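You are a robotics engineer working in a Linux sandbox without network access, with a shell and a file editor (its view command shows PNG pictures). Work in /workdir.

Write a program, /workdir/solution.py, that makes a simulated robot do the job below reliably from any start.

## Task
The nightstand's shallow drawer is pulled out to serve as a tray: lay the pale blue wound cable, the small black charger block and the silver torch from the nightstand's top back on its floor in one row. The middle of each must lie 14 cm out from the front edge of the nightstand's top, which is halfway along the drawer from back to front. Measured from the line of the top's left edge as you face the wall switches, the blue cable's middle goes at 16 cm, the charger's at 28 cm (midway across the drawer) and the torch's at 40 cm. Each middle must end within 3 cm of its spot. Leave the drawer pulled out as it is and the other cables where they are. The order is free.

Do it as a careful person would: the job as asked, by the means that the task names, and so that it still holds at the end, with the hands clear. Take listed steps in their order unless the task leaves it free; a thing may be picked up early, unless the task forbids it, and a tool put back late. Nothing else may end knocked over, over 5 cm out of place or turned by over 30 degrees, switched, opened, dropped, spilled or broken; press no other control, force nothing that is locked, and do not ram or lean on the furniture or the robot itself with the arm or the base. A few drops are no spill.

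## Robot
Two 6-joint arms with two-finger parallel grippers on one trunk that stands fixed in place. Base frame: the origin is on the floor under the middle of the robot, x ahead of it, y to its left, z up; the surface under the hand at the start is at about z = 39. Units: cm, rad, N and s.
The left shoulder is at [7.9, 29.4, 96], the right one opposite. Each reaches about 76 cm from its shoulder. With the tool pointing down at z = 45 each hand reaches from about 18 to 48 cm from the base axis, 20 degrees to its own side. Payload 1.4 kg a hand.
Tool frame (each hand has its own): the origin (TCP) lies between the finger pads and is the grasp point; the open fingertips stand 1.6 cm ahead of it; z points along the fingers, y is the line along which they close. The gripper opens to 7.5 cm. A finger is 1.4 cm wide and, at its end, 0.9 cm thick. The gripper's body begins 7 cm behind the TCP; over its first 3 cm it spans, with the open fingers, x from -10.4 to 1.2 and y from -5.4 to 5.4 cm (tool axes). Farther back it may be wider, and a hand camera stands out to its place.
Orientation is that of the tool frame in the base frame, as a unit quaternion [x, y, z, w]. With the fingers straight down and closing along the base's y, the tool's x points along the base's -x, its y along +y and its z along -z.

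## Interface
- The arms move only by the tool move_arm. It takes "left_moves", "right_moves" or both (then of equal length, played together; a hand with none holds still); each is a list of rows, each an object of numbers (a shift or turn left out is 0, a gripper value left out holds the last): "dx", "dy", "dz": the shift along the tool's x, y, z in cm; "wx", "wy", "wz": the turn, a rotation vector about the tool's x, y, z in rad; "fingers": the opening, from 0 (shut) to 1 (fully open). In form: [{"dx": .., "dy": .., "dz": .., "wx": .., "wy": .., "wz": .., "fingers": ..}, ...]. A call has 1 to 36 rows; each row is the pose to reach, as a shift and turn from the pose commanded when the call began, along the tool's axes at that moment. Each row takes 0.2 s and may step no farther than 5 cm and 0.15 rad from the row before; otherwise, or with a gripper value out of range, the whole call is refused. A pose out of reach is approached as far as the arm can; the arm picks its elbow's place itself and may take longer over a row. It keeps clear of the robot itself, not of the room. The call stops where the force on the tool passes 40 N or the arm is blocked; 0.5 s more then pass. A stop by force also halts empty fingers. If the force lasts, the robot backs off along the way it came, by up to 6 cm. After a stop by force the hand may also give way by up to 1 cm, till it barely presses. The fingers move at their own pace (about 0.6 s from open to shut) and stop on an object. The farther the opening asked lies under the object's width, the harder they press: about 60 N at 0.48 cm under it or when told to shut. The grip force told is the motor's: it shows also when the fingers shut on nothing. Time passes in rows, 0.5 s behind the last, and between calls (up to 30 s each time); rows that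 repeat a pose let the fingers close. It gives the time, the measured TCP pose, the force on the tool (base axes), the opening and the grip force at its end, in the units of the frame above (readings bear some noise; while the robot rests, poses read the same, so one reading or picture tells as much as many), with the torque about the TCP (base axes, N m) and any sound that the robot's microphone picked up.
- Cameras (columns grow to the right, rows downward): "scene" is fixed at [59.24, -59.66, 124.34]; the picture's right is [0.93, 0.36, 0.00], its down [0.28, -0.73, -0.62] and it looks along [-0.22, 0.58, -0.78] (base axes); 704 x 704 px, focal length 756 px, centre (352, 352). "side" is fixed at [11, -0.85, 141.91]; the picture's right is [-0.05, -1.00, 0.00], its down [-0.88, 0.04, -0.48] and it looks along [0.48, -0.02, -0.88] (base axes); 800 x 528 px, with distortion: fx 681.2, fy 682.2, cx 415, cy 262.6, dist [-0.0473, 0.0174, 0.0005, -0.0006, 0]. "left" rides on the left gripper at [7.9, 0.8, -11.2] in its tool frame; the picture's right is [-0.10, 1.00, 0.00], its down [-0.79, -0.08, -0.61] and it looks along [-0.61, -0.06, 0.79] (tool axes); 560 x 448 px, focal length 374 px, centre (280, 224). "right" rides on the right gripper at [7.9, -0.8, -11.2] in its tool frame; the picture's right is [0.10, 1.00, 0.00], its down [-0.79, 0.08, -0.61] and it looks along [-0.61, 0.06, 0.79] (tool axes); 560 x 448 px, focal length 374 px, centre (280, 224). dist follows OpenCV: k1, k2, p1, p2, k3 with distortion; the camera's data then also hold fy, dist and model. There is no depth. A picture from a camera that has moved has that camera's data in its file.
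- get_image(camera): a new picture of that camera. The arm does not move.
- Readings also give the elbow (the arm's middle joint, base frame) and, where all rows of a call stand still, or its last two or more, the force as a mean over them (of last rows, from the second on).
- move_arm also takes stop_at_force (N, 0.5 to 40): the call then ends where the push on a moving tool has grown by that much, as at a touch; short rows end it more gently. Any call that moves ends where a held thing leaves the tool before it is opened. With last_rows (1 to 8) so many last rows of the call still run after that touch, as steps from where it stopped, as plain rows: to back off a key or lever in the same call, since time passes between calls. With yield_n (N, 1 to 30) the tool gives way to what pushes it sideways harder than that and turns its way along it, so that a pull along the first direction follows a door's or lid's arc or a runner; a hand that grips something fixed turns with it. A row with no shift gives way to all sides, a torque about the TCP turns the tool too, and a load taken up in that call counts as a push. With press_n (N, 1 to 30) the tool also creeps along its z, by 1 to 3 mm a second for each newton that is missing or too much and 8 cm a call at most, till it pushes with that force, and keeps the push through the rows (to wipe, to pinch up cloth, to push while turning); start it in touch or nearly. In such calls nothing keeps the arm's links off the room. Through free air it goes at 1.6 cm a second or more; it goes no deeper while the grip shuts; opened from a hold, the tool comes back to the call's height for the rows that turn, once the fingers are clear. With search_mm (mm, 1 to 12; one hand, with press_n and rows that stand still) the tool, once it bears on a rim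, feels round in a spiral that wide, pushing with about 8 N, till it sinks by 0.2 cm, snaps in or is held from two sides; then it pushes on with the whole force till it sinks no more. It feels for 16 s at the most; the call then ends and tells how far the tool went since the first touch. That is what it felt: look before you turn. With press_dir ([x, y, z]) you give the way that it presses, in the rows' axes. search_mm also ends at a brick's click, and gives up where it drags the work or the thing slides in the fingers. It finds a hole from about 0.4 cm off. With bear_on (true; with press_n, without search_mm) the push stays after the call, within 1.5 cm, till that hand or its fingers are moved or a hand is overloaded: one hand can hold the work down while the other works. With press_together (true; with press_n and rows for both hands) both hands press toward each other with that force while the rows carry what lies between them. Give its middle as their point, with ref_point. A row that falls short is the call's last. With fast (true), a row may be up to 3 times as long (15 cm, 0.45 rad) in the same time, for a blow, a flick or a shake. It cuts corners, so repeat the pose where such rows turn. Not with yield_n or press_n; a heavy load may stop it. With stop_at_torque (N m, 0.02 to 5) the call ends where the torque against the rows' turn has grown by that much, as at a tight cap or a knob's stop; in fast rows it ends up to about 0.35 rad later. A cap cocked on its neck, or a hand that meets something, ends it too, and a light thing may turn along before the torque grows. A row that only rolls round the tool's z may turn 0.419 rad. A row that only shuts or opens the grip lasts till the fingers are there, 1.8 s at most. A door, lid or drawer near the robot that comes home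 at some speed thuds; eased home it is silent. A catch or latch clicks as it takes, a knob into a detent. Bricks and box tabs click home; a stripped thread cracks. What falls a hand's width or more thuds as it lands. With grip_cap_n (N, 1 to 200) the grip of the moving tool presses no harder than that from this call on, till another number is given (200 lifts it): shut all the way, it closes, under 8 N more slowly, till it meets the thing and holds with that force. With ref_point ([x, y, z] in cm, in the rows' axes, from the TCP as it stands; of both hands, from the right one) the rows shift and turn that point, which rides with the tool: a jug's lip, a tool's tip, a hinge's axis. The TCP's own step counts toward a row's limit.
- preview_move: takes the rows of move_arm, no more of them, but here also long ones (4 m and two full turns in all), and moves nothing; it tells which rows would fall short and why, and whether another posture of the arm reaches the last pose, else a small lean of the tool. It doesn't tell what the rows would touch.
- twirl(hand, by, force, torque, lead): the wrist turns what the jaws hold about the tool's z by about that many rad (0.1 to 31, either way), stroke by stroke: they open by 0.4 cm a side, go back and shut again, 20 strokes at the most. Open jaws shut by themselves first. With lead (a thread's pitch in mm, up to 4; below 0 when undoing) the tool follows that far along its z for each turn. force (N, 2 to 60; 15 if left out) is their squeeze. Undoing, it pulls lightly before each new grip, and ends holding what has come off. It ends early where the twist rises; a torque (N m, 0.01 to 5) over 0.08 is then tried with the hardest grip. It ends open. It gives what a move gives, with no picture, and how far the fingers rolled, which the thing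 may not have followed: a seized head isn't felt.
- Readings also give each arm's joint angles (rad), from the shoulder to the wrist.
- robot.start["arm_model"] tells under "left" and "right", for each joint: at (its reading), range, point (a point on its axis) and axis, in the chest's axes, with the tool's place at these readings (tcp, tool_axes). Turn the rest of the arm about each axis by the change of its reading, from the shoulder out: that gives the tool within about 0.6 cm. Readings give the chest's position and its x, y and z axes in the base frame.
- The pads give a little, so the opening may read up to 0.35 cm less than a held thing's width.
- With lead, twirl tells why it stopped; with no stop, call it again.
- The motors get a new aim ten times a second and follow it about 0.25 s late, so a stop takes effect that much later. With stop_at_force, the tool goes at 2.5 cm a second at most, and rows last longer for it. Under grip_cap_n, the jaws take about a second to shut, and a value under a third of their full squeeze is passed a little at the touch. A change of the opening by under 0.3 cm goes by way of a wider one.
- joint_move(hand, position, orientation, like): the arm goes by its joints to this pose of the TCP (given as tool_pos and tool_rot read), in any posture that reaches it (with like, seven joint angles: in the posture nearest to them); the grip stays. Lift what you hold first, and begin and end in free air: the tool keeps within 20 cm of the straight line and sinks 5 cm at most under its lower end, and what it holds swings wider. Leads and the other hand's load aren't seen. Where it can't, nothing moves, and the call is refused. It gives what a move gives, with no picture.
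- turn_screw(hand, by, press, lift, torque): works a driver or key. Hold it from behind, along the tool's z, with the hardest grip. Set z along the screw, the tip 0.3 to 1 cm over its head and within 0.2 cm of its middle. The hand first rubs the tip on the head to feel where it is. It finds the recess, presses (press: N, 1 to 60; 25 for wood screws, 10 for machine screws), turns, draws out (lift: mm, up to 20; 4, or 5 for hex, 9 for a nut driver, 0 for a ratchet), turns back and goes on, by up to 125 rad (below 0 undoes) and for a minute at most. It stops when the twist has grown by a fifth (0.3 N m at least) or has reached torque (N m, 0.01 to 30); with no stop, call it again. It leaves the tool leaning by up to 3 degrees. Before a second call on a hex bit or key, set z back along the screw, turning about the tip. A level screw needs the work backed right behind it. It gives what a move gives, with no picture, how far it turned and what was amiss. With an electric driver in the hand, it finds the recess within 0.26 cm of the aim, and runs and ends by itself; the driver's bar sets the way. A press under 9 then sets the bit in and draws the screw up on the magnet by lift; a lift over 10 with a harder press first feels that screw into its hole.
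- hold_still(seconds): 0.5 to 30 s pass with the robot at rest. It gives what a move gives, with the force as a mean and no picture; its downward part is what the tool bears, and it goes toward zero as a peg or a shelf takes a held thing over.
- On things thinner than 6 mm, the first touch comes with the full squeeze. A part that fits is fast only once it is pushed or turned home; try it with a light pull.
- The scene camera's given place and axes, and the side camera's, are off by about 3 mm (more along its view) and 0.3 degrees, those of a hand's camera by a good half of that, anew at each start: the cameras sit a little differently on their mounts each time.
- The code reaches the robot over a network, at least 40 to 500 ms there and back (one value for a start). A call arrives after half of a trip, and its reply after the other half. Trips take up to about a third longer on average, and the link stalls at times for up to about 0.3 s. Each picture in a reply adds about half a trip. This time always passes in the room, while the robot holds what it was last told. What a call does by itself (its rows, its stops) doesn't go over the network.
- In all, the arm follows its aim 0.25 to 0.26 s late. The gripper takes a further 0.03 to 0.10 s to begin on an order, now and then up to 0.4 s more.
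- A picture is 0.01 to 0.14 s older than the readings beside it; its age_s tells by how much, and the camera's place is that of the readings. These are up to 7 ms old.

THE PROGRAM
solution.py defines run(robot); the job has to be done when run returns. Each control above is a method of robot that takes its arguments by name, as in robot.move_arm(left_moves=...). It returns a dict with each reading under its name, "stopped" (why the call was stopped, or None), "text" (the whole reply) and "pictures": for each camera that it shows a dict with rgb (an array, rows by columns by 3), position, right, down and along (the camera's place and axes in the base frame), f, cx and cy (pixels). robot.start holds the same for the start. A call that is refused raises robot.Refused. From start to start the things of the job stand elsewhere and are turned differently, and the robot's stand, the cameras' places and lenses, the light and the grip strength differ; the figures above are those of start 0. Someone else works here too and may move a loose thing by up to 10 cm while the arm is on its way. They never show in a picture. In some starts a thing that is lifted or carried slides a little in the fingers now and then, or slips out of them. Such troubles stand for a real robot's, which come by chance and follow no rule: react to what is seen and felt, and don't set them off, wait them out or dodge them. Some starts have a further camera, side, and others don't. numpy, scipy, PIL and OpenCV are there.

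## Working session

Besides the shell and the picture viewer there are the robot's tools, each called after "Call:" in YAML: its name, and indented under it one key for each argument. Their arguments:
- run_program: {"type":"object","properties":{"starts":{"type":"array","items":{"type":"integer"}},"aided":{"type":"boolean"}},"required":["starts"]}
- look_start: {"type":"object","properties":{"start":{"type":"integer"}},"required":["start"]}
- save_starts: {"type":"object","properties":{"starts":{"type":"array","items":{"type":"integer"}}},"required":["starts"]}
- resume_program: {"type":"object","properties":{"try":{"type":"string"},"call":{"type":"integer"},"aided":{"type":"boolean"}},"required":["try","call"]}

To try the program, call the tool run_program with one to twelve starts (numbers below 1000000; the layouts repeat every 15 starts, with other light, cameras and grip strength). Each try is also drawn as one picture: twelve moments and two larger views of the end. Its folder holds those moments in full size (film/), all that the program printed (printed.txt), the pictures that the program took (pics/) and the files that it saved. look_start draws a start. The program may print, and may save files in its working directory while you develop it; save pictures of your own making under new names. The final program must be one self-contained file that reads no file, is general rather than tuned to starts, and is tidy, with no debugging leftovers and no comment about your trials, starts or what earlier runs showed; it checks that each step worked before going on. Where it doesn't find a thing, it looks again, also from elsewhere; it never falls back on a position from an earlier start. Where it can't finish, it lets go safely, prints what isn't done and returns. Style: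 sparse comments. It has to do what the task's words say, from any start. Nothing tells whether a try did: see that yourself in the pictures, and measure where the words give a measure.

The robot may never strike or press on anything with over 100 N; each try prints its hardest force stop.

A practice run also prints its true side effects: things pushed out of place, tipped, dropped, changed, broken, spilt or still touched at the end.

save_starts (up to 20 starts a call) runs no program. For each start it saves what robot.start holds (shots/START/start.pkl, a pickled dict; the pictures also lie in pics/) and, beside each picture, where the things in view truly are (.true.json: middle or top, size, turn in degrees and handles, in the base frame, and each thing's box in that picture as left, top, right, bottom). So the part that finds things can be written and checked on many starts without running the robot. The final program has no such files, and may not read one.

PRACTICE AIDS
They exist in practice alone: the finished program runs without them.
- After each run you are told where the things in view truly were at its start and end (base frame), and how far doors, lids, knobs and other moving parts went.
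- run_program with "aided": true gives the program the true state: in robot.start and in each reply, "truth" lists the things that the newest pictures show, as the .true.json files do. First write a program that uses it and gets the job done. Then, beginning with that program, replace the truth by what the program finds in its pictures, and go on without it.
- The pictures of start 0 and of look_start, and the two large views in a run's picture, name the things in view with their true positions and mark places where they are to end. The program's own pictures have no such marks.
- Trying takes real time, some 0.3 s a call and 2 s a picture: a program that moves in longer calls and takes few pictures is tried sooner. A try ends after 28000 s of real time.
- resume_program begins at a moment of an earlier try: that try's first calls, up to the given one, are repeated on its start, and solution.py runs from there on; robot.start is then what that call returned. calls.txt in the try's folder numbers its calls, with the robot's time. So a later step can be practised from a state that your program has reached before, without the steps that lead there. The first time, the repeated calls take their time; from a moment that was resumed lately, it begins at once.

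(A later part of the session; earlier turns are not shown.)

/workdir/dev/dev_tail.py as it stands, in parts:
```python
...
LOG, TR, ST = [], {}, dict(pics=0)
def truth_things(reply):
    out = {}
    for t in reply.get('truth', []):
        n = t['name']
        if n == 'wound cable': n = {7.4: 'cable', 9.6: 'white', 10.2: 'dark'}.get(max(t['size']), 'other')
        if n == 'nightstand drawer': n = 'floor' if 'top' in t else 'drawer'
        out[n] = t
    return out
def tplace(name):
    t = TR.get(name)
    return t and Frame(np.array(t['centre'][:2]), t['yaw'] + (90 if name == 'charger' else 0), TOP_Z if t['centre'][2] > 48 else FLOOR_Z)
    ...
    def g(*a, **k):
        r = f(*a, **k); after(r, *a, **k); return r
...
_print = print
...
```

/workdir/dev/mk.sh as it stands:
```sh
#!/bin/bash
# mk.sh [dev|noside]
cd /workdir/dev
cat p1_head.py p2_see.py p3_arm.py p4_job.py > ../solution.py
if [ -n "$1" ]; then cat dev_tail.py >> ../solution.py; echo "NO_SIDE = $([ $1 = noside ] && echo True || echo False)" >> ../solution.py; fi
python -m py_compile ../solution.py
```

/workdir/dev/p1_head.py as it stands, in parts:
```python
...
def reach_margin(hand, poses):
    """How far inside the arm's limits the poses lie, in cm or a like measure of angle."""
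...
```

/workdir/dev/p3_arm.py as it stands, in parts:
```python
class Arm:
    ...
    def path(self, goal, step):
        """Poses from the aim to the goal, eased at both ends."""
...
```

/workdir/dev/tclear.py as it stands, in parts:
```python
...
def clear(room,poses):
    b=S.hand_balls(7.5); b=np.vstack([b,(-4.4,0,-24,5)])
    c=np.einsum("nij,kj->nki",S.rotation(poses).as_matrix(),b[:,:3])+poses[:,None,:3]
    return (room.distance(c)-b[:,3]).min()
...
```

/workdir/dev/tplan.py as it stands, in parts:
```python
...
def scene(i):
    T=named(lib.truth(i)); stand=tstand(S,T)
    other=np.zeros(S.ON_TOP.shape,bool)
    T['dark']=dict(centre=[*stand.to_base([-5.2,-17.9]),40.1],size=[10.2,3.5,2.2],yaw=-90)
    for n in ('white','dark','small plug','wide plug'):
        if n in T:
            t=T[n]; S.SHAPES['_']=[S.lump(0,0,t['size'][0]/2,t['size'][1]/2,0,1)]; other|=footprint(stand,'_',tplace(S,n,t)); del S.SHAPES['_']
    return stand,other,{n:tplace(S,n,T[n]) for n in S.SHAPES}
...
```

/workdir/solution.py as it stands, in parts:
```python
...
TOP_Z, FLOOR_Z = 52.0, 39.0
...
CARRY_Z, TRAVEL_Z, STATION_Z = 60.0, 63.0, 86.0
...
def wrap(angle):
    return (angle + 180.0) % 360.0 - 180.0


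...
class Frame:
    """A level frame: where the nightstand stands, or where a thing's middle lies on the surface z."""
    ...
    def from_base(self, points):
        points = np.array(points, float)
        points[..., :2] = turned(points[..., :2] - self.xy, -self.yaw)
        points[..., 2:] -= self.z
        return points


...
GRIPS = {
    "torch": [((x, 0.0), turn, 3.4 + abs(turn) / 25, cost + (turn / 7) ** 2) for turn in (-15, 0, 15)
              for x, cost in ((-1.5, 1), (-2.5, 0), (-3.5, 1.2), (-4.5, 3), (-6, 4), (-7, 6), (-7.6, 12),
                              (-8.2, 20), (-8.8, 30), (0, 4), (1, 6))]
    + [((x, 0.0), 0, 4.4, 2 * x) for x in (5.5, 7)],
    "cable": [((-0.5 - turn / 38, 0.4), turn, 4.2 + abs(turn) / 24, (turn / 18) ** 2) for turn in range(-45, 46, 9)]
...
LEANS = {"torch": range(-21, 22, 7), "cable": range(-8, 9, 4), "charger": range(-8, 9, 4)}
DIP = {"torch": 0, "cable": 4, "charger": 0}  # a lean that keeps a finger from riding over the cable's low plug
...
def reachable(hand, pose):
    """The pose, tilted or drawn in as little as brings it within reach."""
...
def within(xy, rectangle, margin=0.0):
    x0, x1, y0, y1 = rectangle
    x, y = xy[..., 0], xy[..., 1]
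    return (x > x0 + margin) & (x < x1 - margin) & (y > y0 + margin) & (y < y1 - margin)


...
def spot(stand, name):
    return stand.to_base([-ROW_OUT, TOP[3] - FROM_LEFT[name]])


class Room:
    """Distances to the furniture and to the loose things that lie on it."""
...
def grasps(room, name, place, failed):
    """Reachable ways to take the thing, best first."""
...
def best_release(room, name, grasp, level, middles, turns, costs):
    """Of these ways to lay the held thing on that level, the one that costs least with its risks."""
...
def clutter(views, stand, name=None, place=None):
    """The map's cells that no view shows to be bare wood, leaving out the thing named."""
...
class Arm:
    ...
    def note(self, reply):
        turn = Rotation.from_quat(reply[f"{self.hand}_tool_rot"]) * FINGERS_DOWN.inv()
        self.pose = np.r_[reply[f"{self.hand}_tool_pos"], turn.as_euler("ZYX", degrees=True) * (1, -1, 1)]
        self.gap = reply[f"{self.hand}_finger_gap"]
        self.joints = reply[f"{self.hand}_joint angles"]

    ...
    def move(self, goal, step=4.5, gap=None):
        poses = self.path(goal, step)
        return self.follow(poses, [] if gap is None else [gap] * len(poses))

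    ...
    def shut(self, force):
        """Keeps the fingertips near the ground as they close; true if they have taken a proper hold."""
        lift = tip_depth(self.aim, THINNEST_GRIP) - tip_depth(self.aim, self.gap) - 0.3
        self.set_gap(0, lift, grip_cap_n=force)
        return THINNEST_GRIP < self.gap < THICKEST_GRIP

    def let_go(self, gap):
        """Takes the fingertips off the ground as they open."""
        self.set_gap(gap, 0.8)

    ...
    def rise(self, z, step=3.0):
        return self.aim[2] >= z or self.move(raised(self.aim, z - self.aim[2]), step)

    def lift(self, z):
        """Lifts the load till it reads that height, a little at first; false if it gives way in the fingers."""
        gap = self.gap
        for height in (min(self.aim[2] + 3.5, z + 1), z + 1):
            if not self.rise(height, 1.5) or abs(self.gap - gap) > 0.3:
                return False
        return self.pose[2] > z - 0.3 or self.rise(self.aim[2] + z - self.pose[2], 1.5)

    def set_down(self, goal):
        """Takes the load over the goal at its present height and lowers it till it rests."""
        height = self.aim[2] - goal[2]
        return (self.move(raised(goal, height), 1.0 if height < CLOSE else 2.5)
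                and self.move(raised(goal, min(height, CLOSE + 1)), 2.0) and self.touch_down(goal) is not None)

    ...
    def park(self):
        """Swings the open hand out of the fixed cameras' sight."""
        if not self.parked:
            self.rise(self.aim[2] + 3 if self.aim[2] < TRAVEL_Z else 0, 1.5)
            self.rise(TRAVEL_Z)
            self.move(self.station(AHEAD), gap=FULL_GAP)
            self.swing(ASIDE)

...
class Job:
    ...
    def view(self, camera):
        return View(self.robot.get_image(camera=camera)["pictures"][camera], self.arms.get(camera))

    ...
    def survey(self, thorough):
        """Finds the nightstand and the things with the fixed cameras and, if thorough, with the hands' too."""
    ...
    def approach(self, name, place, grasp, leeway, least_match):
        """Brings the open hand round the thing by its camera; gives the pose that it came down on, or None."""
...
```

View /tmp/m.png

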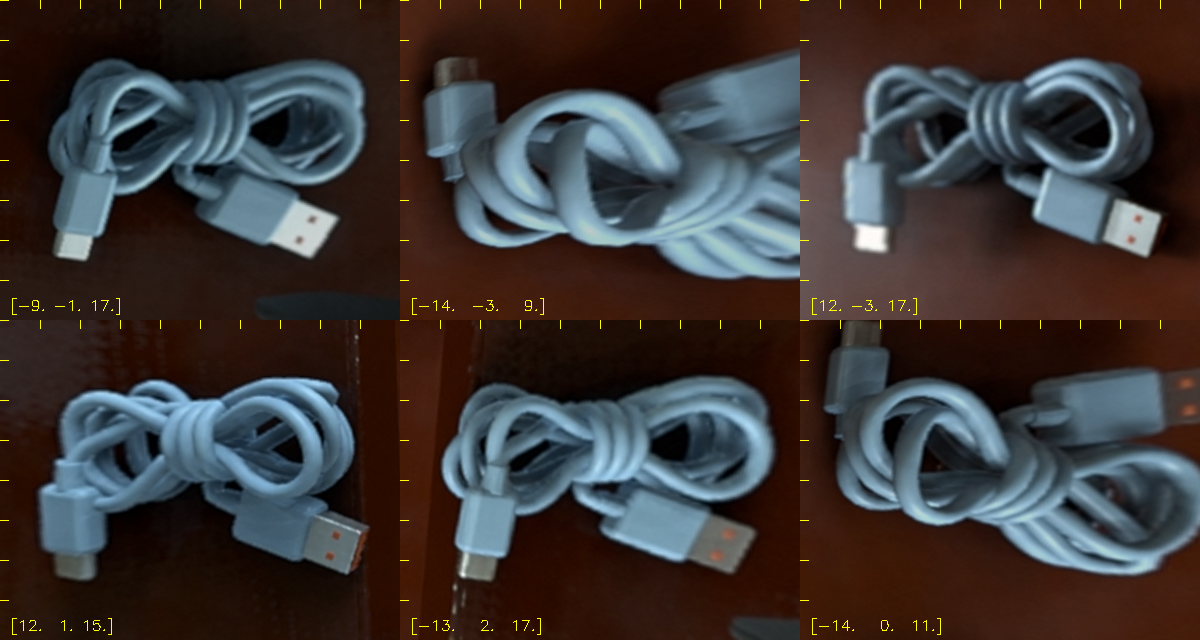

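```bash
cd /workdir/dev; cat > grip_tail.py <<'E'

# practice harness: many grips of the cable with varied parameters
def run(robot):
    robot.start['pictures'] = dict.fromkeys(['scene', 'side'])
    job = Job(robot); job.survey(False); arm = job.arms['left']; stand = job.stand
    place = job.places['cable']; room = Room(stand, clutter(job.views, stand, 'cable', place))
    rng = np.random.default_rng(int(abs(robot.start['left_tool_pos'][0] * 1e3 + stand.xy[0] * 1e5 + stand.xy[1] * 1e6)) + SEED)
    out, home = [], place.xy.copy()
    def look():
        r = robot.get_image(camera='left'); t = truth_things(r).get('cable')
        if t: TR['cable'] = t
        return t, r['pictures']['left']['rgb'][20:320:2, 130:430:2].copy()
    try:
        for k in range(TRIALS):
            LOG.clear()
            t = TR['cable']; p = tplace('cable')
            if t['tilt'] > 60 or not within(stand.from_base(p.xy), (-26, 20, -20, 26)): break
            place = Frame(p.xy + rng.normal(0, 0.2, 2), p.yaw + rng.normal(0, 3), p.z)
            gs = []
            for attempt in range(12):
                v = variant(rng); DIP['cable'] = v['dip']
                LEANS['cable'] = (-v['dip'], v['dip'], 0.01) if v['dip'] else (0.01,)
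                GRIPS['cable'] = [((v['x'], v['y']), v['turn'], 4.4 + abs(v['turn']) / 24, 0)]
                gs = [g for g in grasps(room, 'cable', place, []) if g.hand == 'left' and g.cost < 14]
                gs = [g for g in gs if abs(g.pose[5] - (v['dip'] if abs(wrap(g.pose[3] - place.yaw)) < 90 else -v['dip'])) < 1]
                if gs: break
            if not gs: break
            flips = {abs(wrap(g.pose[3] - place.yaw)) > 90: g for g in gs[::-1]}
            grasp = flips[list(flips)[rng.integers(len(flips))]]
            rec = dict(v, flip=abs(wrap(grasp.pose[3] - place.yaw)) > 90, pose=grasp.pose, open=grasp.gap, before=t, level=place.z, k=k)
            pose = job.approach('cable', place, grasp, 5, 0.4)
            if pose is not None:
                rec.update(touch=arm.pose[2] - pose[2], at=arm.pose.copy(), seen=LOG[-1]['seen'])
                ok = SHUT(arm, v); rec.update(g0=arm.gap, p0=arm.pose.copy(), ok0=ok)
                z = place.z + 7.5
                ok = ok and arm.lift(z); rec.update(g1=arm.gap, ok1=ok)
                if ok:
                    ok = arm.move(reachable('left', arm.aim + (1, -2, 0, 12, 0, 0)), 0.25) and arm.holding
                    tt, im = look(); rec.update(g2=arm.gap, ok2=ok, held=tt, im=im, p2=arm.pose.copy())
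                out.append(rec)
                if ok and arm.holding:
                    turns = rng.uniform(-180, 180, 60)
                    mids = home + rng.uniform(-1.5, 1.5, (60, 2))
                    if place.z == FLOOR_Z: mids = spot(stand, 'cable') + rng.uniform(-1.5, 1.5, (60, 2))
                    c, rel = best_release(room, 'cable', grasp, place.z, mids, turns, -np.abs(turns) / 40 + rng.uniform(0, 3, 60))
                    rec['ok3'] = arm.set_down(reachable('left', rel + np.r_[pose[:2] - grasp.pose[:2], 0, 0, 0, 0]) if c < 1e3 else pose) and arm.holding
                    rec['g3'] = arm.gap
                elif arm.holding and arm.pose[2] > pose[2] + 1.5: arm.set_down(pose)
                arm.let_go(grasp.gap)
            arm.rise(arm.aim[2] + 3, 1.5); arm.rise(TRAVEL_Z + 3)
            if not look()[0]:
                arm.park(); job.view('side'); job.view('scene')
            if out: out[-1].setdefault('after', TR['cable'])
        arm.park()
    finally:
        pickle.dump(out, open('grips.pkl', 'wb'))
        _print(len(out), 'trials', sum(bool(r.get('ok3')) for r in out), 'good')
def print(*a, **k): note('  >>', *a) if 'file' not in k else _print(*a, **k)
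def SHUT(arm, v): return arm.shut(v['force'])
E
cat > mkgrip.sh <<'E'
#!/bin/bash
cd /workdir/dev; ./mk.sh dev; cat grip_tail.py >> ../solution.py; cat >> ../solution.py; python -m py_compile ../solution.py
E
chmod +x mkgrip.sh; ./mkgrip.sh <<'E'
TRIALS, SEED = 25, 0
def variant(rng):
    return dict(x=rng.uniform(-1.9, 2.0), y=0.4, turn=rng.uniform(-35, 35), dip=int(rng.choice([0, 4, 8])), force=int(rng.choice([8, 20, 60])))
E
```

```text
(no output)
```

Call:
run_program:
  starts: [0,2,8,11]
  aided: true

```text
start 0: the program ran to its end; ended at 1047 s after 806 calls; force stops 0; side effects: none; picture: runs/057_start0/film.png
truly, at the start (base frame, cm): charger middle [51.7, 2.0, 53.1], turned -90.0 degrees; nightstand drawer top [33.0, -5.0, 39.0], turned -90.0 degrees; torch middle [64.0, -24.7, 54.2], turned 0.0 degrees; wound cable middle [53.5, 9.7, 52.9], turned -86.0 degrees; wound cable middle [55.4, -12.1, 53.4], turned -139.0 degrees; small plug middle [56.8, -4.6, 52.3], turned 123.0 degrees; wound cable middle [41.8, -22.9, 40.1], turned -90.0 degrees; nightstand drawer middle [35.0, -5.0, 41.9], slid to 30.0 (shut 0.0, open 30.0)
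truly, at the end (base frame, cm): charger middle [51.9, 1.2, 53.1], turned -100.0 degrees; nightstand drawer top [33.0, -5.0, 39.0], turned -90.0 degrees; torch middle [64.0, -24.7, 54.2], turned 0.0 degrees; wound cable middle [53.4, 10.9, 52.9], turned 122.0 degrees; handset cord middle [7.2, -68.3, 55.9]; star key middle [27.3, -68.4, 58.5], slid to -0.0 (shut 0.0, open 0.2); zero key middle [27.3, -70.6, 58.5], slid to -0.0 (shut 0.0, open 0.2); hash key middle [27.3, -72.8, 58.5], slid to -0.0 (shut 0.0, open 0.2); handset middle [31.4, -62.7, 60.6], turned -90.0 degrees; seven key middle [29.7, -68.4, 58.5], slid to -0.0 (shut 0.0, open 0.2); eight key middle [29.7, -70.6, 58.5], slid to -0.0 (shut 0.0, open 0.2); nine key middle [29.7, -72.8, 58.5], slid to -0.0 (shut 0.0, open 0.2); telephone middle [31.5, -67.5, 57.1], turned -90.0 degrees
truly, parts that move: nightstand drawer slides from 0 (shut) to 300 (open) mm: 300 at the start, 300 to 300 on the way, 300 at the end; do not disturb switch turns from -4 (shut) to 4 (open) degrees: -4.5 at the start, -4.5 to -4.5 on the way, -4.5 at the end; please clean switch turns from -4 (shut) to 4 (open) degrees: -4.5 at the start, -4.5 to -4.5 on the way, -4.5 at the end; hall light switch turns from -4 (shut) to 4 (open) degrees: 4.5 at the start, 4.5 to 4.5 on the way, 4.5 at the end; room light switch turns from -4 (shut) to 4 (open) degrees: 4.5 at the start, 4.5 to 4.5 on the way, 4.5 at the end; wall bed lamp switch turns from -4 (shut) to 4 (open) degrees: -4.5 at the start, -4.5 to -4.5 on the way, -4.5 at the end; window bed lamp switch turns from -4 (shut) to 4 (open) degrees: -4.5 at the start, -4.5 to -4.5 on the way, -4.5 at the end; night light switch turns from -4 (shut) to 4 (open) degrees: -4.5 at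 the start, -4.5 to -4.5 on the way, -4.5 at the end
21 trials 17 good

start 2: the program ran to its end; ended at 1219 s after 901 calls; force stops 0; side effects: none; picture: runs/057_start2/film.png
truly, at the start (base frame, cm): charger middle [51.7, 12.0, 53.1], turned -90.0 degrees; nightstand drawer top [33.0, 5.1, 39.0], turned -90.0 degrees; torch middle [65.5, -19.4, 54.2], turned 0.0 degrees; wound cable middle [52.8, 21.5, 52.9], turned -135.0 degrees; wound cable middle [55.4, -2.1, 53.4], turned -139.0 degrees; small plug middle [56.8, 5.4, 52.3], turned 123.0 degrees; nightstand drawer middle [35.0, 5.1, 41.9], slid to 30.0 (shut 0.0, open 30.0); wide plug middle [68.3, -8.2, 52.4], turned -171.0 degrees; wound cable middle [41.8, -12.9, 40.1], turned -90.0 degrees
truly, at the end (base frame, cm): charger middle [51.7, 12.0, 53.1], turned -90.0 degrees; nightstand drawer top [33.0, 5.1, 39.0], turned -90.0 degrees; torch middle [65.5, -19.4, 54.2], turned 0.0 degrees; wound cable middle [53.1, 21.2, 52.9], turned 104.0 degrees; handset cord middle [7.2, -58.3, 55.9]; zero key middle [27.3, -60.6, 58.5], slid to -0.0 (shut 0.0, open 0.2); hash key middle [27.3, -62.8, 58.5], slid to -0.0 (shut 0.0, open 0.2); star key middle [27.3, -58.4, 58.5], slid to -0.0 (shut 0.0, open 0.2); eight key middle [29.7, -60.6, 58.5], slid to -0.0 (shut 0.0, open 0.2); nine key middle [29.7, -62.8, 58.5], slid to -0.0 (shut 0.0, open 0.2); seven key middle [29.7, -58.4, 58.5], slid to -0.0 (shut 0.0, open 0.2); handset middle [31.4, -52.7, 60.6], turned -90.0 degrees; five key middle [32.1, -60.6, 58.5], slid to -0.0 (shut 0.0, open 0.2); six key middle [32.1, -62.8, 58.5], slid to -0.0 (shut 0.0, open 0.2); four key middle [32.1, -58.4, 58.5], slid to -0.0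 (shut 0.0, open 0.2); telephone middle [31.5, -57.5, 57.1], turned -90.0 degrees
truly, parts that move: nightstand drawer slides from 0 (shut) to 300 (open) mm: 300 at the start, 300 to 300 on the way, 300 at the end; zero key slides from 0 (shut) to 2 (open) mm: -0 at the start, -0 to -0 on the way, -0 at the end; hash key slides from 0 (shut) to 2 (open) mm: -0 at the start, -0 to -0 on the way, -0 at the end; star key slides from 0 (shut) to 2 (open) mm: -0 at the start, -0 to -0 on the way, -0 at the end; eight key slides from 0 (shut) to 2 (open) mm: -0 at the start, -0 to -0 on the way, -0 at the end; nine key slides from 0 (shut) to 2 (open) mm: -0 at the start, -0 to -0 on the way, -0 at the end; seven key slides from 0 (shut) to 2 (open) mm: -0 at the start, -0 to -0 on the way, -0 at the end; five key slides from 0 (shut) to 2 (open) mm: -0 at the start, -0 to -0 on the way, -0 at the end
25 trials 12 good

start 8: the program ran to its end; ended at 1101 s after 854 calls; force stops 0; side effects: none; picture: runs/057_start8/film.png
truly, at the start (base frame, cm): charger middle [51.7, 12.0, 53.1], turned -90.0 degrees; nightstand drawer top [33.0, 5.0, 39.0], turned -90.0 degrees; torch middle [64.1, -16.0, 54.2], turned 0.0 degrees; wound cable middle [53.4, 22.2, 52.9], turned 125.0 degrees; wound cable middle [55.4, -2.1, 53.4], turned -139.0 degrees; small plug middle [56.8, 5.4, 52.3], turned 123.0 degrees; wound cable middle [41.8, -12.9, 40.1], turned -90.0 degrees; nightstand drawer middle [35.0, 5.0, 41.9], slid to 30.0 (shut 0.0, open 30.0); wide plug middle [68.3, -8.2, 52.4], turned -171.0 degrees; handset middle [31.4, -52.7, 60.6], turned -90.0 degrees; telephone line middle [61.9, -42.9, 54.4]
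truly, at the end (base frame, cm): charger middle [51.7, 12.0, 53.1], turned -90.0 degrees; nightstand drawer top [33.0, 5.0, 39.0], turned -90.0 degrees; torch middle [64.1, -16.0, 54.2], turned 0.0 degrees; wound cable middle [43.2, 23.3, 39.9], turned -123.0 degrees; handset cord middle [7.2, -58.3, 55.9]; handset middle [31.4, -52.7, 60.6], turned -90.0 degrees; telephone middle [31.5, -57.5, 57.1], turned -90.0 degrees
truly, parts that move: nightstand drawer slides from 0 (shut) to 300 (open) mm: 300 at the start, 300 to 300 on the way, 300 at the end; hall light switch turns from -4 (shut) to 4 (open) degrees: 4.5 at the start, 4.5 to 4.5 on the way, 4.5 at the end; room light switch turns from -4 (shut) to 4 (open) degrees: 4.5 at the start, 4.5 to 4.5 on the way, 4.5 at the end; wall bed lamp switch turns from -4 (shut) to 4 (open) degrees: -4.5 at the start, -4.5 to -4.5 on the way, -4.5 at the end; window bed lamp switch turns from -4 (shut) to 4 (open) degrees: -4.5 at the start, -4.5 to -4.5 on the way, -4.5 at the end; night light switch turns from -4 (shut) to 4 (open) degrees: -4.5 at the start, -4.5 to -4.5 on the way, -4.5 at the end
21 trials 14 good

start 11: the program ran to its end; ended at 174 s after 114 calls; force stops 0; side effects: none; picture: runs/057_start11/film.png
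truly, at the start (base frame, cm): charger middle [51.7, 2.0, 53.1], turned -90.0 degrees; nightstand drawer top [33.0, -5.0, 39.0], turned -90.0 degrees; torch middle [61.7, -29.4, 54.2], turned 0.0 degrees; wound cable middle [53.2, 10.8, 52.9], turned -121.0 degrees; small plug middle [56.8, -4.6, 52.3], turned 123.0 degrees; wound cable middle [55.4, -12.1, 53.4], turned -139.0 degrees; nightstand drawer middle [35.0, -5.0, 41.9], slid to 30.0 (shut 0.0, open 30.0); wound cable middle [41.8, -22.9, 40.1], turned -90.0 degrees
truly, at the end (base frame, cm): charger middle [51.7, 2.0, 53.1], turned -90.0 degrees; nightstand drawer top [33.0, -5.0, 39.0], turned -90.0 degrees; torch middle [61.7, -29.4, 54.2], turned 0.0 degrees; wound cable middle [53.6, 8.0, 52.9], turned 122.0 degrees; handset cord middle [7.2, -68.3, 55.9]; star key middle [27.3, -68.4, 58.5], slid to -0.0 (shut 0.0, open 0.2); handset middle [31.4, -62.7, 60.6], turned -90.0 degrees; zero key middle [27.3, -70.6, 58.5], slid to -0.0 (shut 0.0, open 0.2); hash key middle [27.3, -72.8, 58.5], slid to -0.0 (shut 0.0, open 0.2); seven key middle [29.7, -68.4, 58.5], slid to -0.0 (shut 0.0, open 0.2); eight key middle [29.7, -70.6, 58.5], slid to -0.0 (shut 0.0, open 0.2); nine key middle [29.7, -72.8, 58.5], slid to -0.0 (shut 0.0, open 0.2); telephone middle [31.5, -67.5, 57.1], turned -90.0 degrees; five key middle [32.1, -70.6, 58.5], slid to -0.0 (shut 0.0, open 0.2); six key middle [32.1, -72.8, 58.5], slid to -0.0 (shut 0.0, open 0.2); three key middle [34.5, -72.8, 58.5], slid to -0.0 (shut 0.0, open 0.2)
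truly, parts that move: nightstand drawer slides from 0 (shut) to 300 (open) mm: 300 at the start, 300 to 300 on the way, 300 at the end; hash key slides from 0 (shut) to 2 (open) mm: -0 at the start, -0 to -0 on the way, -0 at the end; nine key slides from 0 (shut) to 2 (open) mm: -0 at the start, -0 to -0 on the way, -0 at the end; six key slides from 0 (shut) to 2 (open) mm: -0 at the start, -0 to -0 on the way, -0 at the end; three key slides from 0 (shut) to 2 (open) mm: -0 at the start, -0 to -0 on the way, -0 at the end; star key slides from 0 (shut) to 2 (open) mm: -0 at the start, -0 to -0 on the way, -0 at the end; zero key slides from 0 (shut) to 2 (open) mm: -0 at the start, -0 to -0 on the way, -0 at the end; seven key slides from 0 (shut) to 2 (open) mm: -0 at the start, -0 to -0 on the way, -0 at the end
3 trials 1 good
```

```bash
cd /workdir/dev; cat > gr.py <<'E'
import pickle,glob,sys,numpy as np
def load(*runs):
    R=[]
    for run in runs:
        for f in sorted(glob.glob(f'/workdir/runs/{run}_*/grips.pkl')):
            for r in pickle.load(open(f,'rb')): r['run']=f.split('/')[3]; R.append(r)
    return R
def wrap(a): return (a+180)%360-180
def line(r):
    h=r.get('held'); b=r['before']
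    s=f"{r['run'][4:].replace('start','')}.{r['k']:<2} x{r['x']:4.1f} t{r['turn']:3.0f} f{int(r['flip'])} d{r['dip']} F{r['force']:<2} T{r['pose'][4]:2.0f} tc{r['touch']:4.1f} g{r['g0']:.2f}"
    s+=f" {r.get('g1',0):.2f} {r.get('g2',0):.2f} "
    if h: s+=f"tl{h['tilt']:2} dz{h['centre'][2]-r['level']-0.9-(r['p2'][2]-r['p0'][2]):4.1f}"
    return s+('' if r.get('ok3') else ' FAIL')
if __name__=='__main__':
    for r in sorted(load(*sys.argv[1:]),key=lambda r:r['x']): print(line(r))
E
python gr.py 057
```

```text
2.17 x-1.8 t-18 f0 d4 F8  T 4 tc-0.2 g4.94 4.94 4.94 tl11 dz-0.0
8.8  x-1.7 t-34 f0 d8 F8  T 0 tc-0.4 g3.99 1.97 0.00  FAIL
0.20 x-1.6 t-23 f1 d8 F20 T28 tc 0.1 g3.58 2.63 0.00  FAIL
0.24 x-1.6 t-16 f1 d0 F20 T24 tc 0.3 g2.98 2.98 2.98 tl10 dz-0.1
8.21 x-1.6 t 32 f0 d8 F20 T-4 tc-0.4 g5.10 2.41 0.00  FAIL
8.18 x-1.6 t 17 f1 d0 F20 T12 tc-0.4 g2.66 2.66 2.66 tl11 dz-0.0
0.10 x-1.4 t  9 f1 d4 F20 T20 tc 0.1 g2.98 2.98 2.98 tl10 dz-0.1
2.21 x-1.4 t-34 f1 d0 F8  T 0 tc-0.1 g4.94 4.94 4.94 tl 9 dz-0.0
0.15 x-1.4 t 25 f0 d8 F20 T16 tc-0.1 g4.20 0.08 0.00  FAIL
8.19 x-1.3 t 21 f0 d0 F20 T 4 tc-0.2 g2.68 2.68 2.68 tl 8 dz 0.3
8.22 x-1.3 t  7 f0 d0 F20 T 0 tc-0.8 g0.00 0.00 0.00  FAIL
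8.15 x-1.0 t-11 f0 d0 F8  T 8 tc-0.2 g4.98 4.98 4.97 tl 9 dz 0.0
2.8  x-1.0 t-26 f1 d8 F20 T 4 tc-0.3 g3.92 2.98 0.00  FAIL
11.1  x-0.9 t-23 f1 d0 F8  T24 tc 0.1 g2.72 2.68 2.53 tl21 dz-0.2
2.19 x-0.9 t 26 f1 d8 F8  T12 tc-0.1 g3.60 1.50 0.00  FAIL
2.20 x-0.9 t 12 f1 d8 F60 T 4 tc-0.2 g0.00 0.00 0.00  FAIL
2.3  x-0.8 t-12 f1 d4 F8  T-4 tc-0.0 g4.34 4.34 0.00 tl10 dz-6.9 FAIL
2.11 x-0.8 t-15 f0 d8 F8  T 0 tc-0.2 g3.92 2.89 0.00  FAIL
0.0  x-0.8 t  9 f0 d8 F8  T12 tc 0.0 g2.98 2.96 2.93 tl 8 dz 0.1
11.0  x-0.7 t -2 f1 d8 F8  T 4 tc-0.0 g3.02 2.63 0.00  FAIL
8.16 x-0.7 t  9 f1 d8 F8  T 8 tc-0.7 g2.70 2.72 2.72 tl10 dz 0.1
8.20 x-0.7 t 21 f0 d0 F20 T 0 tc-0.2 g3.18 3.17 3.17 tl 9 dz 0.1
2.7  x-0.7 t 32 f0 d4 F8  T12 tc-0.1 g2.74 2.74 2.74 tl 5 dz 0.0
8.2  x-0.7 t -2 f1 d8 F60 T12 tc-0.5 g3.50 3.50 3.50 tl11 dz-0.0
8.14 x-0.6 t  3 f0 d4 F8  T12 tc-0.6 g2.73 2.73 2.73 tl 6 dz 0.2
2.15 x-0.5 t-29 f0 d8 F60 T 0 tc-0.2 g2.47 2.47 2.45 tl 5 dz 0.2
0.18 x-0.4 t -2 f1 d4 F8  T20 tc 0.1 g3.62 3.62 3.62 tl10 dz-0.0
8.6  x-0.4 t 12 f1 d8 F20 T-8 tc-0.6 g4.23 2.15 0.00  FAIL
2.6  x-0.3 t-30 f0 d4 F8  T24 tc 0.0 g2.97 2.97 2.97 tl 9 dz 0.0
0.5  x-0.3 t-28 f1 d0 F60 T24 tc 0.2 g2.51 2.51 2.51 tl10 dz-0.0
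2.12 x-0.3 t 24 f0 d8 F8  T 0 tc-0.3 g3.62 2.83 0.00  FAIL
0.12 x-0.3 t-16 f1 d4 F20 T20 tc 0.1 g3.70 3.71 3.71 tl 9 dz-0.0
8.0  x-0.2 t 22 f1 d4 F8  T12 tc-0.6 g3.80 3.80 3.80 tl11 dz-0.0
2.22 x-0.1 t-17 f1 d4 F60 T-4 tc-0.1 g1.71 1.71 0.00  FAIL
0.16 x-0.1 t 18 f1 d0 F8  T20 tc 0.0 g3.77 3.77 3.77 tl10 dz-0.1
2.5  x-0.1 t-14 f0 d8 F8  T36 tc 0.0 g3.89 2.86 0.00  FAIL
0.22 x 0.0 t 17 f1 d4 F20 T20 tc 1.7 g0.00 0.00 0.00  FAIL
2.16 x 0.1 t -8 f0 d0 F20 T 0 tc-0.1 g2.80 2.79 2.79 tl10 dz-0.0 FAIL
8.3  x 0.1 t -3 f1 d0 F8  T16 tc-0.4 g4.11 4.11 4.11 tl10 dz-0.0
0.6  x 0.2 t 28 f1 d4 F60 T20 tc 0.1 g3.62 3.62 3.61 tl11 dz-0.1
8.4  x 0.2 t 12 f1 d0 F60 T12 tc-0.4 g3.73 3.68 3.68 tl16 dz-0.1 FAIL
2.18 x 0.3 t 13 f0 d4 F8  T-12 tc 0.0 g2.90 2.90 2.90 tl12 dz-0.2 FAIL
2.13 x 0.3 t-13 f0 d4 F60 T 8 tc-0.3 g2.57 2.51 2.51 tl10 dz-0.0
2.1  x 0.4 t-34 f1 d4 F20 T 0 tc-0.1 g2.64 2.64 2.64 tl10 dz-0.0
8.11 x 0.5 t -5 f0 d8 F60 T 4 tc-0.3 g2.45 2.45 2.45 tl 8 dz 0.2
2.10 x 0.5 t 12 f0 d8 F60 T 0 tc-0.2 g2.44 2.44 2.44 tl 1 dz 0.1
8.9  x 0.6 t-30 f0 d8 F20 T16 tc-0.4 g4.36 1.36 0.00  FAIL
2.0  x 0.6 t 29 f1 d0 F20 T 0 tc 0.3 g2.73 2.73 2.73 tl11 dz-0.0
2.4  x 0.6 t-25 f0 d8 F8  T44 tc-0.1 g2.59 0.00 0.00  FAIL
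8.13 x 0.6 t 32 f0 d0 F8  T12 tc-0.3 g3.09 3.09 3.09 tl10 dz 0.0
2.2  x 0.6 t-29 f1 d8 F8  T-12 tc-0.1 g4.49 4.23 4.15 tl12 dz-0.1
0.19 x 0.7 t  9 f1 d8 F60 T16 tc 0.0 g4.37 4.37 4.37 tl 9 dz-0.0
0.13 x 0.7 t 24 f0 d8 F60 T-12 tc 0.2 g3.85 3.88 3.88 tl10 dz-0.0
0.23 x 0.8 t-19 f1 d8 F20 T24 tc 0.0 g4.60 4.54 4.54 tl10 dz-0.1
0.11 x 0.8 t  3 f1 d8 F60 T16 tc-0.0 g4.41 4.41 4.41 tl10 dz-0.2
2.14 x 1.0 t  3 f0 d0 F20 T12 tc-0.1 g4.10 4.10 4.09 tl10 dz-0.1 FAIL
2.9  x 1.2 t -2 f1 d8 F60 T 0 tc-0.2 g4.49 4.49 4.49 tl 9 dz-0.0
0.9  x 1.2 t  2 f1 d4 F8  T12 tc-0.0 g4.64 4.64 4.64 tl10 dz-0.1
2.23 x 1.2 t 25 f0 d4 F60 T24 tc 0.0 g2.52 2.57 2.57 tl11 dz 0.1
0.17 x 1.3 t 22 f1 d0 F60 T16 tc 0.1 g4.80 4.80 4.80 tl12 dz-0.1 FAIL
8.5  x 1.4 t  7 f1 d8 F20 T16 tc-0.7 g4.66 4.66 4.66 tl11 dz 0.0
8.7  x 1.5 t 14 f0 d8 F20 T 8 tc-0.4 g4.51 2.19 0.00  FAIL
0.7  x 1.6 t-20 f1 d8 F60 T16 tc 0.0 g4.40 4.40 4.40 tl 9 dz-0.1
0.21 x 1.7 t 19 f1 d4 F60 T16 tc 0.1 g4.94 4.94 4.93 tl 9 dz-0.0
8.17 x 1.8 t-14 f1 d0 F20 T 8 tc-0.4 g4.70 4.70 4.70 tl11 dz-0.0
8.1  x 1.8 t-10 f1 d4 F60 T 4 tc-0.3 g4.55 4.55 4.55 tl11 dz-0.1
11.2  x 1.9 t 23 f1 d8 F8  T20 tc-0.1 g5.02 5.02 5.02 tl10 dz-0.2 FAIL
0.4  x 1.9 t-25 f1 d8 F60 T16 tc-0.0 g4.43 4.43 4.43 tl10 dz-0.1
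2.24 x 1.9 t -4 f0 d0 F8  T 8 tc-0.1 g4.57 4.57 4.57 tl 9 dz 0.0 FAIL
0.8  x 2.0 t-30 f1 d4 F60 T20 tc 0.1 g4.39 4.39 4.39 tl10 dz-0.1
```

```bash
cd /workdir/dev; cat ../runs/057_*/trace.txt | grep '>>' | sed 's/; the commanded.*//' | sort | uniq -c; python - <<'E'
from gr import *
for r in load('057'):
    if r.get('ok2') and not r.get('ok3'): print(line(r), r.get('g3'), r['before']['centre'], r['after']['centre'], r['after']['tilt'])
E
grep -B7 -A3 'out of reach\|row [1-9] ' ../runs/057_start2/trace.txt | grep -v sight | cut -c1-110 | head -50
```

```text
      6   >> The hand met something above the cable.
      8   >> The left arm was stopped: out of reach
      2   >> The left arm was stopped: stopped in row 2 (left hand): the held thing left the tool
      1   >> The left arm was stopped: stopped in row 21 (left hand): the held thing left the tool
      2   >> The left arm was stopped: stopped in row 4 (left hand): the held thing left the tool
      1   >> The left arm was stopped: stopped in row 5 (left hand): the held thing left the tool
      2   >> The left arm was stopped: stopped in row 8 (left hand): the held thing left the tool
0.17 x 1.3 t 22 f1 d0 F60 T16 tc 0.1 g4.80 4.80 4.80 tl12 dz-0.1 FAIL 0.01 [55.2, 11.1, 52.9] [55.3, 13.6, 52.9] 10
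11.2  x 1.9 t 23 f1 d8 F8  T20 tc-0.1 g5.02 5.02 5.02 tl10 dz-0.2 FAIL 1.22 [53.1, 9.3, 52.9] [53.6, 8.0, 52.9] 176
2.14 x 1.0 t  3 f0 d0 F20 T12 tc-0.1 g4.10 4.10 4.09 tl10 dz-0.1 FAIL 0.0 [53.7, 22.2, 52.9] [51.6, 19.8, 52.9] 10
2.16 x 0.1 t -8 f0 d0 F20 T 0 tc-0.1 g2.80 2.79 2.79 tl10 dz-0.0 FAIL 2.79 [52.1, 21.5, 52.9] [52.0, 19.2, 52.9] 10
2.24 x 1.9 t -4 f0 d0 F8  T 8 tc-0.1 g4.57 4.57 4.57 tl 9 dz 0.0 FAIL 0.67 [53.0, 21.6, 52.9] [53.1, 21.2, 52.9] 10
8.4  x 0.2 t 12 f1 d0 F60 T12 tc-0.4 g3.73 3.68 3.68 tl16 dz-0.1 FAIL 0.0 [55.0, 22.7, 52.9] [54.0, 19.8, 52.9] 10
  gap 7.43 [-0.6  0.3 -0.8 -0.   0.1 -0.7]
  touch -0.06 [ 0.1  0.  -0.  -0.1 -0.5  0.3]
  gap 4.34 [ 0.1  0.2  0.3 -0.1 -0.3  0.1]
   carry 4.34 z 57
   carry 4.34 z 60
  >> The left arm was stopped: stopped in row 8 (left hand): the held thing left the tool; the commanded pose 
   carry 0.0 z 61
  gap 7.53 [-0.4  0.1 -0.8 -0.   0.  -0.7]
  touch -0.11 [ 0.3 -0.1 -0.1  0.5  0.3 -1.2]
  gap 2.59 [ 0.5 -0.3  0.8  0.3  0.6 -1. ]
  >> The left arm was stopped: stopped in row 4 (left hand): the held thing left the tool; the commanded pose 
   carry 0.0 z 55
  gap 7.49 [-0.7  0.4 -1.1 -0.9 -0.5  1.4]
--
  touch -0.18 [ 0.3  0.1 -0.1 -0.1  0.4  0.3]
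  gap 4.1 [0.2 0.3 0.2 0.2 0.4 0.1]
   carry 4.1 z 56
   carry 4.1 z 59
   carry 4.09 z 61
  >> The left arm was stopped: stopped in row 4 (left hand): the held thing left the tool; the commanded pose 
   carry 0.0 z 60
  gap 7.48 [-0.4  0.1 -0.7  0.2 -0.1 -0.6]
--
   carry 2.45 z 61
   carry 2.45 z 60
  touch -0.22 [ 0.3 -0.1 -0.2  0.2  0.3  0.8]
  gap 7.47 [-0.5 -0.  -0.8  0.1 -0.2 -0.5]
  touch -0.16 [ 0.1 -0.  -0.1  0.2 -0.   0.9]
  >> The left arm was stopped: stopped in row 5 (left hand): the held thing left the tool; the commanded pose 
  gap 2.8 [-0.   0.  -0.   0.1  0.   0. ]
   carry 2.8 z 57
   carry 2.79 z 60
   carry 2.79 z 61
  >> The left arm was stopped: out of reach
   carry 2.79 z 61
  gap 7.49 [-0.6  0.1 -0.7  0.2 -1.  -0.3]
--
  gap 7.5 [-0.7  0.2 -0.6  0.  -0.1  1.2]
  touch -0.05 [ 0.1  0.1  0.   0.   0.3 -0.4]
  gap 2.9 [ 0.4  0.2  0.5  0.3  0.3 -0.6]
   carry 2.9 z 57
   carry 2.9 z 60
  >> The left arm was stopped: out of reach
   carry 2.9 z 60
  touch -0.01 [-0.5  0.1  0.1  0.3 -0.2 -0.7]
  gap 7.51 [-0.1 -0.2 -0.2  0.5  0.   0.1]
```

```bash
cd /workdir/dev; python - <<'E'
import json,glob
for s in range(15):
    f=glob.glob(f'/workdir/shots/{s}/**/*scene.true.json',recursive=True)
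    T=json.load(open(f[0])); T=T if isinstance(T,list) else T.get('things',T)
    c=[t for t in T if t['name']=='wound cable' and max(t['size'])==7.4][0]; d=[t for t in T if 'top' in t and 'drawer' in t['name']]
    print(s, d and d[0]['top'][:2], c['centre'][:2], c['yaw'], end=' | ')
E
python - <<'E'
import sys; sys.path.insert(0,'/workdir/dev')
p='/workdir/dev/grip_tail.py'; s=open(p).read()
s=s.replace("4.4 + abs(v['turn']) / 24, 0)]","v.get('width', 4.4), 0)]")
s=s.replace("g.hand == 'left' and g.cost < 14]","g.hand == 'left' and g.cost < 16 and reach_margin('left', g.pose[None])[0] > 0.8]")
s=s.replace("LEANS['cable'] = (-v['dip'], v['dip'], 0.01) if v['dip'] else (0.01,)","LEANS['cable'] = (-v['dip'], v['dip'], 8.01) if v['dip'] else (0, 8.01)")
s=s.replace("ok = arm.move(reachable('left', arm.aim + (1, -2, 0, 12, 0, 0)), 0.25) and arm.holding","ok = arm.move(reachable('left', arm.aim + (-3, 0, 0, 0, 0, 0)), 0.2) and arm.holding")
open(p,'w').write(s)
E
./mkgrip.sh <<'E'
TRIALS, SEED = 22, 0
def variant(rng):
    return dict(x=rng.uniform(-3.5, -1.9), y=0.0, width=5.0, turn=rng.uniform(-30, 10), dip=int(rng.choice([-4, 0, 0, 4])), force=int(rng.choice([20, 60])))
E
```

```text
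0 [33.0, -5.0] [53.5, 9.7] -86.0 | 1 [33.0, 0.0] [50.1, 16.4] 13.0 | 2 [33.0, 5.1] [52.8, 21.5] -135.0 | 3 [33.0, 0.0] [50.9, 16.3] 28.0 | 4 [38.0, 0.0] [58.0, 19.9] 103.0 | 5 [33.0, 5.0] [53.7, 20.5] -78.0 | 6 [38.0, -5.0] [58.7, 12.4] 166.0 | 7 [38.0, 0.0] [58.0, 15.1] 128.0 | 8 [33.0, 5.0] [53.4, 22.2] 125.0 | 9 [38.0, 5.0] [58.7, 20.9] 130.0 | 10 [38.0, 0.0] [57.4, 19.6] -10.0 | 11 [33.0, -5.0] [53.2, 10.8] -121.0 | 12 [38.0, 5.0] [58.6, 22.3] 85.0 | 13 [38.0, -5.0] [55.1, 14.6] -180.0 | 14 [43.0, 0.0] [60.5, 15.8] -83.0 | 
```

Call:
run_program:
  starts: [2,8,12,13]
  aided: true

```text
start 2: the program ran to its end; ended at 545 s after 342 calls; force stops 0; side effects: none; picture: runs/058_start2/film.png
truly, at the start (base frame, cm): charger middle [51.7, 12.0, 53.1], turned -90.0 degrees; nightstand drawer top [33.0, 5.1, 39.0], turned -90.0 degrees; torch middle [65.5, -19.4, 54.2], turned 0.0 degrees; wound cable middle [52.8, 21.5, 52.9], turned -135.0 degrees; wound cable middle [55.4, -2.1, 53.4], turned -139.0 degrees; small plug middle [56.8, 5.4, 52.3], turned 123.0 degrees; nightstand drawer middle [35.0, 5.1, 41.9], slid to 30.0 (shut 0.0, open 30.0); wide plug middle [68.3, -8.2, 52.4], turned -171.0 degrees; wound cable middle [41.8, -12.9, 40.1], turned -90.0 degrees
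truly, at the end (base frame, cm): charger middle [51.7, 12.0, 53.1], turned -90.0 degrees; nightstand drawer top [33.0, 5.1, 39.0], turned -90.0 degrees; torch middle [65.5, -19.4, 54.2], turned 0.0 degrees; wound cable middle [55.4, 29.7, 52.9], turned -36.0 degrees; handset cord middle [7.2, -58.3, 55.9]; zero key middle [27.3, -60.6, 58.5], slid to -0.0 (shut 0.0, open 0.2); hash key middle [27.3, -62.8, 58.5], slid to -0.0 (shut 0.0, open 0.2); star key middle [27.3, -58.4, 58.5], slid to -0.0 (shut 0.0, open 0.2); eight key middle [29.7, -60.6, 58.5], slid to -0.0 (shut 0.0, open 0.2); nine key middle [29.7, -62.8, 58.5], slid to -0.0 (shut 0.0, open 0.2); seven key middle [29.7, -58.4, 58.5], slid to -0.0 (shut 0.0, open 0.2); handset middle [31.4, -52.7, 60.6], turned -90.0 degrees; five key middle [32.1, -60.6, 58.5], slid to -0.0 (shut 0.0, open 0.2); six key middle [32.1, -62.8, 58.5], slid to -0.0 (shut 0.0, open 0.2); four key middle [32.1, -58.4, 58.5], slid to -0.0 (shut 0.0, open 0.2); telephone middle [31.5, -57.5, 57.1], turned -90.0 degrees
truly, parts that move: nightstand drawer slides from 0 (shut) to 300 (open) mm: 300 at the start, 300 to 300 on the way, 300 at the end; zero key slides from 0 (shut) to 2 (open) mm: -0 at the start, -0 to -0 on the way, -0 at the end; hash key slides from 0 (shut) to 2 (open) mm: -0 at the start, -0 to -0 on the way, -0 at the end; star key slides from 0 (shut) to 2 (open) mm: -0 at the start, -0 to -0 on the way, -0 at the end; eight key slides from 0 (shut) to 2 (open) mm: -0 at the start, -0 to -0 on the way, -0 at the end; nine key slides from 0 (shut) to 2 (open) mm: -0 at the start, -0 to -0 on the way, -0 at the end; seven key slides from 0 (shut) to 2 (open) mm: -0 at the start, -0 to -0 on the way, -0 at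 the end; five key slides from 0 (shut) to 2 (open) mm: -0 at the start, -0 to -0 on the way, -0 at the end
9 trials 6 good

start 8: the program ran to its end; ended at 510 s after 375 calls; force stops 0; side effects: none; picture: runs/058_start8/film.png
truly, at the start (base frame, cm): charger middle [51.7, 12.0, 53.1], turned -90.0 degrees; nightstand drawer top [33.0, 5.0, 39.0], turned -90.0 degrees; torch middle [64.1, -16.0, 54.2], turned 0.0 degrees; wound cable middle [53.4, 22.2, 52.9], turned 125.0 degrees; wound cable middle [55.4, -2.1, 53.4], turned -139.0 degrees; small plug middle [56.8, 5.4, 52.3], turned 123.0 degrees; wound cable middle [41.8, -12.9, 40.1], turned -90.0 degrees; nightstand drawer middle [35.0, 5.0, 41.9], slid to 30.0 (shut 0.0, open 30.0); wide plug middle [68.3, -8.2, 52.4], turned -171.0 degrees; handset middle [31.4, -52.7, 60.6], turned -90.0 degrees; telephone line middle [61.9, -42.9, 54.4]
truly, at the end (base frame, cm): charger middle [51.7, 12.0, 53.1], turned -90.0 degrees; nightstand drawer top [33.0, 5.0, 39.0], turned -90.0 degrees; torch middle [64.1, -16.0, 54.2], turned 0.0 degrees; wound cable middle [61.5, 24.5, 52.9], turned -57.0 degrees; handset cord middle [7.2, -58.3, 55.9]; handset middle [31.4, -52.7, 60.6], turned -90.0 degrees; telephone middle [31.5, -57.5, 57.1], turned -90.0 degrees
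truly, parts that move: nightstand drawer slides from 0 (shut) to 300 (open) mm: 300 at the start, 300 to 300 on the way, 300 at the end; hall light switch turns from -4 (shut) to 4 (open) degrees: 4.5 at the start, 4.5 to 4.5 on the way, 4.5 at the end; room light switch turns from -4 (shut) to 4 (open) degrees: 4.5 at the start, 4.5 to 4.5 on the way, 4.5 at the end; wall bed lamp switch turns from -4 (shut) to 4 (open) degrees: -4.5 at the start, -4.5 to -4.5 on the way, -4.5 at the end; window bed lamp switch turns from -4 (shut) to 4 (open) degrees: -4.5 at the start, -4.5 to -4.5 on the way, -4.5 at the end; night light switch turns from -4 (shut) to 4 (open) degrees: -4.5 at the start, -4.5 to -4.5 on the way, -4.5 at the end
12 trials 4 good

start 12: the program ran to its end; ended at 11 s after 6 calls; force stops 0; side effects: none; picture: runs/058_start12/film.png
truly, at the start (base frame, cm): charger middle [56.7, 12.0, 53.1], turned -90.0 degrees; nightstand drawer top [38.0, 5.0, 39.0], turned -90.0 degrees; torch middle [67.6, -17.1, 54.2], turned 0.0 degrees; wound cable middle [58.6, 22.3, 52.9], turned 85.0 degrees; wound cable middle [60.4, -2.1, 53.4], turned -139.0 degrees; small plug middle [61.8, 5.3, 52.3], turned 123.0 degrees; nightstand drawer middle [40.0, 5.0, 41.9], slid to 30.0 (shut 0.0, open 30.0); wound cable middle [46.8, -12.9, 40.1], turned -90.0 degrees; wide plug middle [73.3, -8.2, 52.4], turned -171.0 degrees; nightstand drawer ring middle [20.8, 5.0, 43.5], turned to 0.0 degrees (shut 0.0, open 100.0)
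truly, at the end (base frame, cm): charger middle [56.7, 12.0, 53.1], turned -90.0 degrees; nightstand drawer top [38.0, 5.0, 39.0], turned -90.0 degrees; torch middle [67.6, -17.1, 54.2], turned 0.0 degrees; wound cable middle [58.6, 22.3, 52.9], turned 85.0 degrees; handset cord middle [12.2, -58.3, 55.9]; hash key middle [32.3, -62.8, 58.5], slid to -0.0 (shut 0.0, open 0.2); zero key middle [32.3, -60.6, 58.5], slid to -0.0 (shut 0.0, open 0.2); star key middle [32.3, -58.4, 58.5], slid to -0.0 (shut 0.0, open 0.2); nine key middle [34.7, -62.8, 58.5], slid to -0.0 (shut 0.0, open 0.2); eight key middle [34.7, -60.6, 58.5], slid to -0.0 (shut 0.0, open 0.2); seven key middle [34.7, -58.4, 58.5], slid to -0.0 (shut 0.0, open 0.2)
truly, parts that move: nightstand drawer slides from 0 (shut) to 300 (open) mm: 300 at the start, 300 to 300 on the way, 300 at the end; nightstand drawer ring turns from 0 (shut) to 100 (open) degrees: 0 at the start, 0 to 0 on the way, 0 at the end; hash key slides from 0 (shut) to 2 (open) mm: -0 at the start, -0 to -0 on the way, -0 at the end; zero key slides from 0 (shut) to 2 (open) mm: -0 at the start, -0 to -0 on the way, -0 at the end; star key slides from 0 (shut) to 2 (open) mm: -0 at the start, -0 to -0 on the way, -0 at the end; nine key slides from 0 (shut) to 2 (open) mm: -0 at the start, -0 to -0 on the way, -0 at the end; eight key slides from 0 (shut) to 2 (open) mm: -0 at the start, -0 to -0 on the way, -0 at the end; seven key slides from 0 (shut) to 2 (open) mm: -0 at the start, -0 to -0 on the way, -0 at the end
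0 trials 0 good

start 13: the program ran to its end; ended at 664 s after 456 calls; force stops 0; side effects: none; picture: runs/058_start13/film.png
truly, at the start (base frame, cm): charger middle [56.7, 2.0, 53.1], turned -90.0 degrees; nightstand drawer top [38.0, -5.0, 39.0], turned -90.0 degrees; torch middle [69.0, -25.8, 54.2], turned 0.0 degrees; wound cable middle [55.1, 14.6, 52.9], turned -180.0 degrees; wound cable middle [60.4, -12.1, 53.4], turned -139.0 degrees; wound cable middle [46.8, -22.9, 40.1], turned -90.0 degrees; handset middle [36.4, -62.7, 60.6], turned -90.0 degrees; small plug middle [61.8, -4.7, 52.3], turned 123.0 degrees; wide plug middle [73.3, -18.2, 52.4], turned -171.0 degrees; telephone line middle [66.9, -52.9, 54.4]; nightstand drawer middle [40.0, -5.0, 41.9], slid to 30.0 (shut 0.0, open 30.0)
truly, at the end (base frame, cm): charger middle [56.7, 2.0, 53.1], turned -90.0 degrees; nightstand drawer top [38.0, -5.0, 39.0], turned -90.0 degrees; torch middle [69.0, -25.8, 54.2], turned 0.0 degrees; wound cable middle [56.5, 17.6, 52.9], turned 126.0 degrees; handset cord middle [12.2, -68.3, 55.9]; star key middle [32.3, -68.4, 58.5], slid to -0.0 (shut 0.0, open 0.2); zero key middle [32.3, -70.6, 58.5], slid to -0.0 (shut 0.0, open 0.2); hash key middle [32.3, -72.8, 58.5], slid to -0.0 (shut 0.0, open 0.2); handset middle [36.4, -62.7, 60.6], turned -90.0 degrees; seven key middle [34.7, -68.4, 58.5], slid to -0.0 (shut 0.0, open 0.2); eight key middle [34.7, -70.6, 58.5], slid to -0.0 (shut 0.0, open 0.2); nine key middle [34.7, -72.8, 58.5], slid to -0.0 (shut 0.0, open 0.2)
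truly, parts that move: nightstand drawer slides from 0 (shut) to 300 (open) mm: 300 at the start, 300 to 300 on the way, 300 at the end; star key slides from 0 (shut) to 2 (open) mm: -0 at the start, -0 to -0 on the way, -0 at the end; zero key slides from 0 (shut) to 2 (open) mm: -0 at the start, -0 to -0 on the way, -0 at the end; hash key slides from 0 (shut) to 2 (open) mm: -0 at the start, -0 to -0 on the way, -0 at the end; seven key slides from 0 (shut) to 2 (open) mm: -0 at the start, -0 to -0 on the way, -0 at the end; eight key slides from 0 (shut) to 2 (open) mm: -0 at the start, -0 to -0 on the way, -0 at the end; nine key slides from 0 (shut) to 2 (open) mm: -0 at the start, -0 to -0 on the way, -0 at the end; four key slides from 0 (shut) to 2 (open) mm: -0 at the start, -0 to -0 on the way, -0 at the end
13 trials 8 good
```

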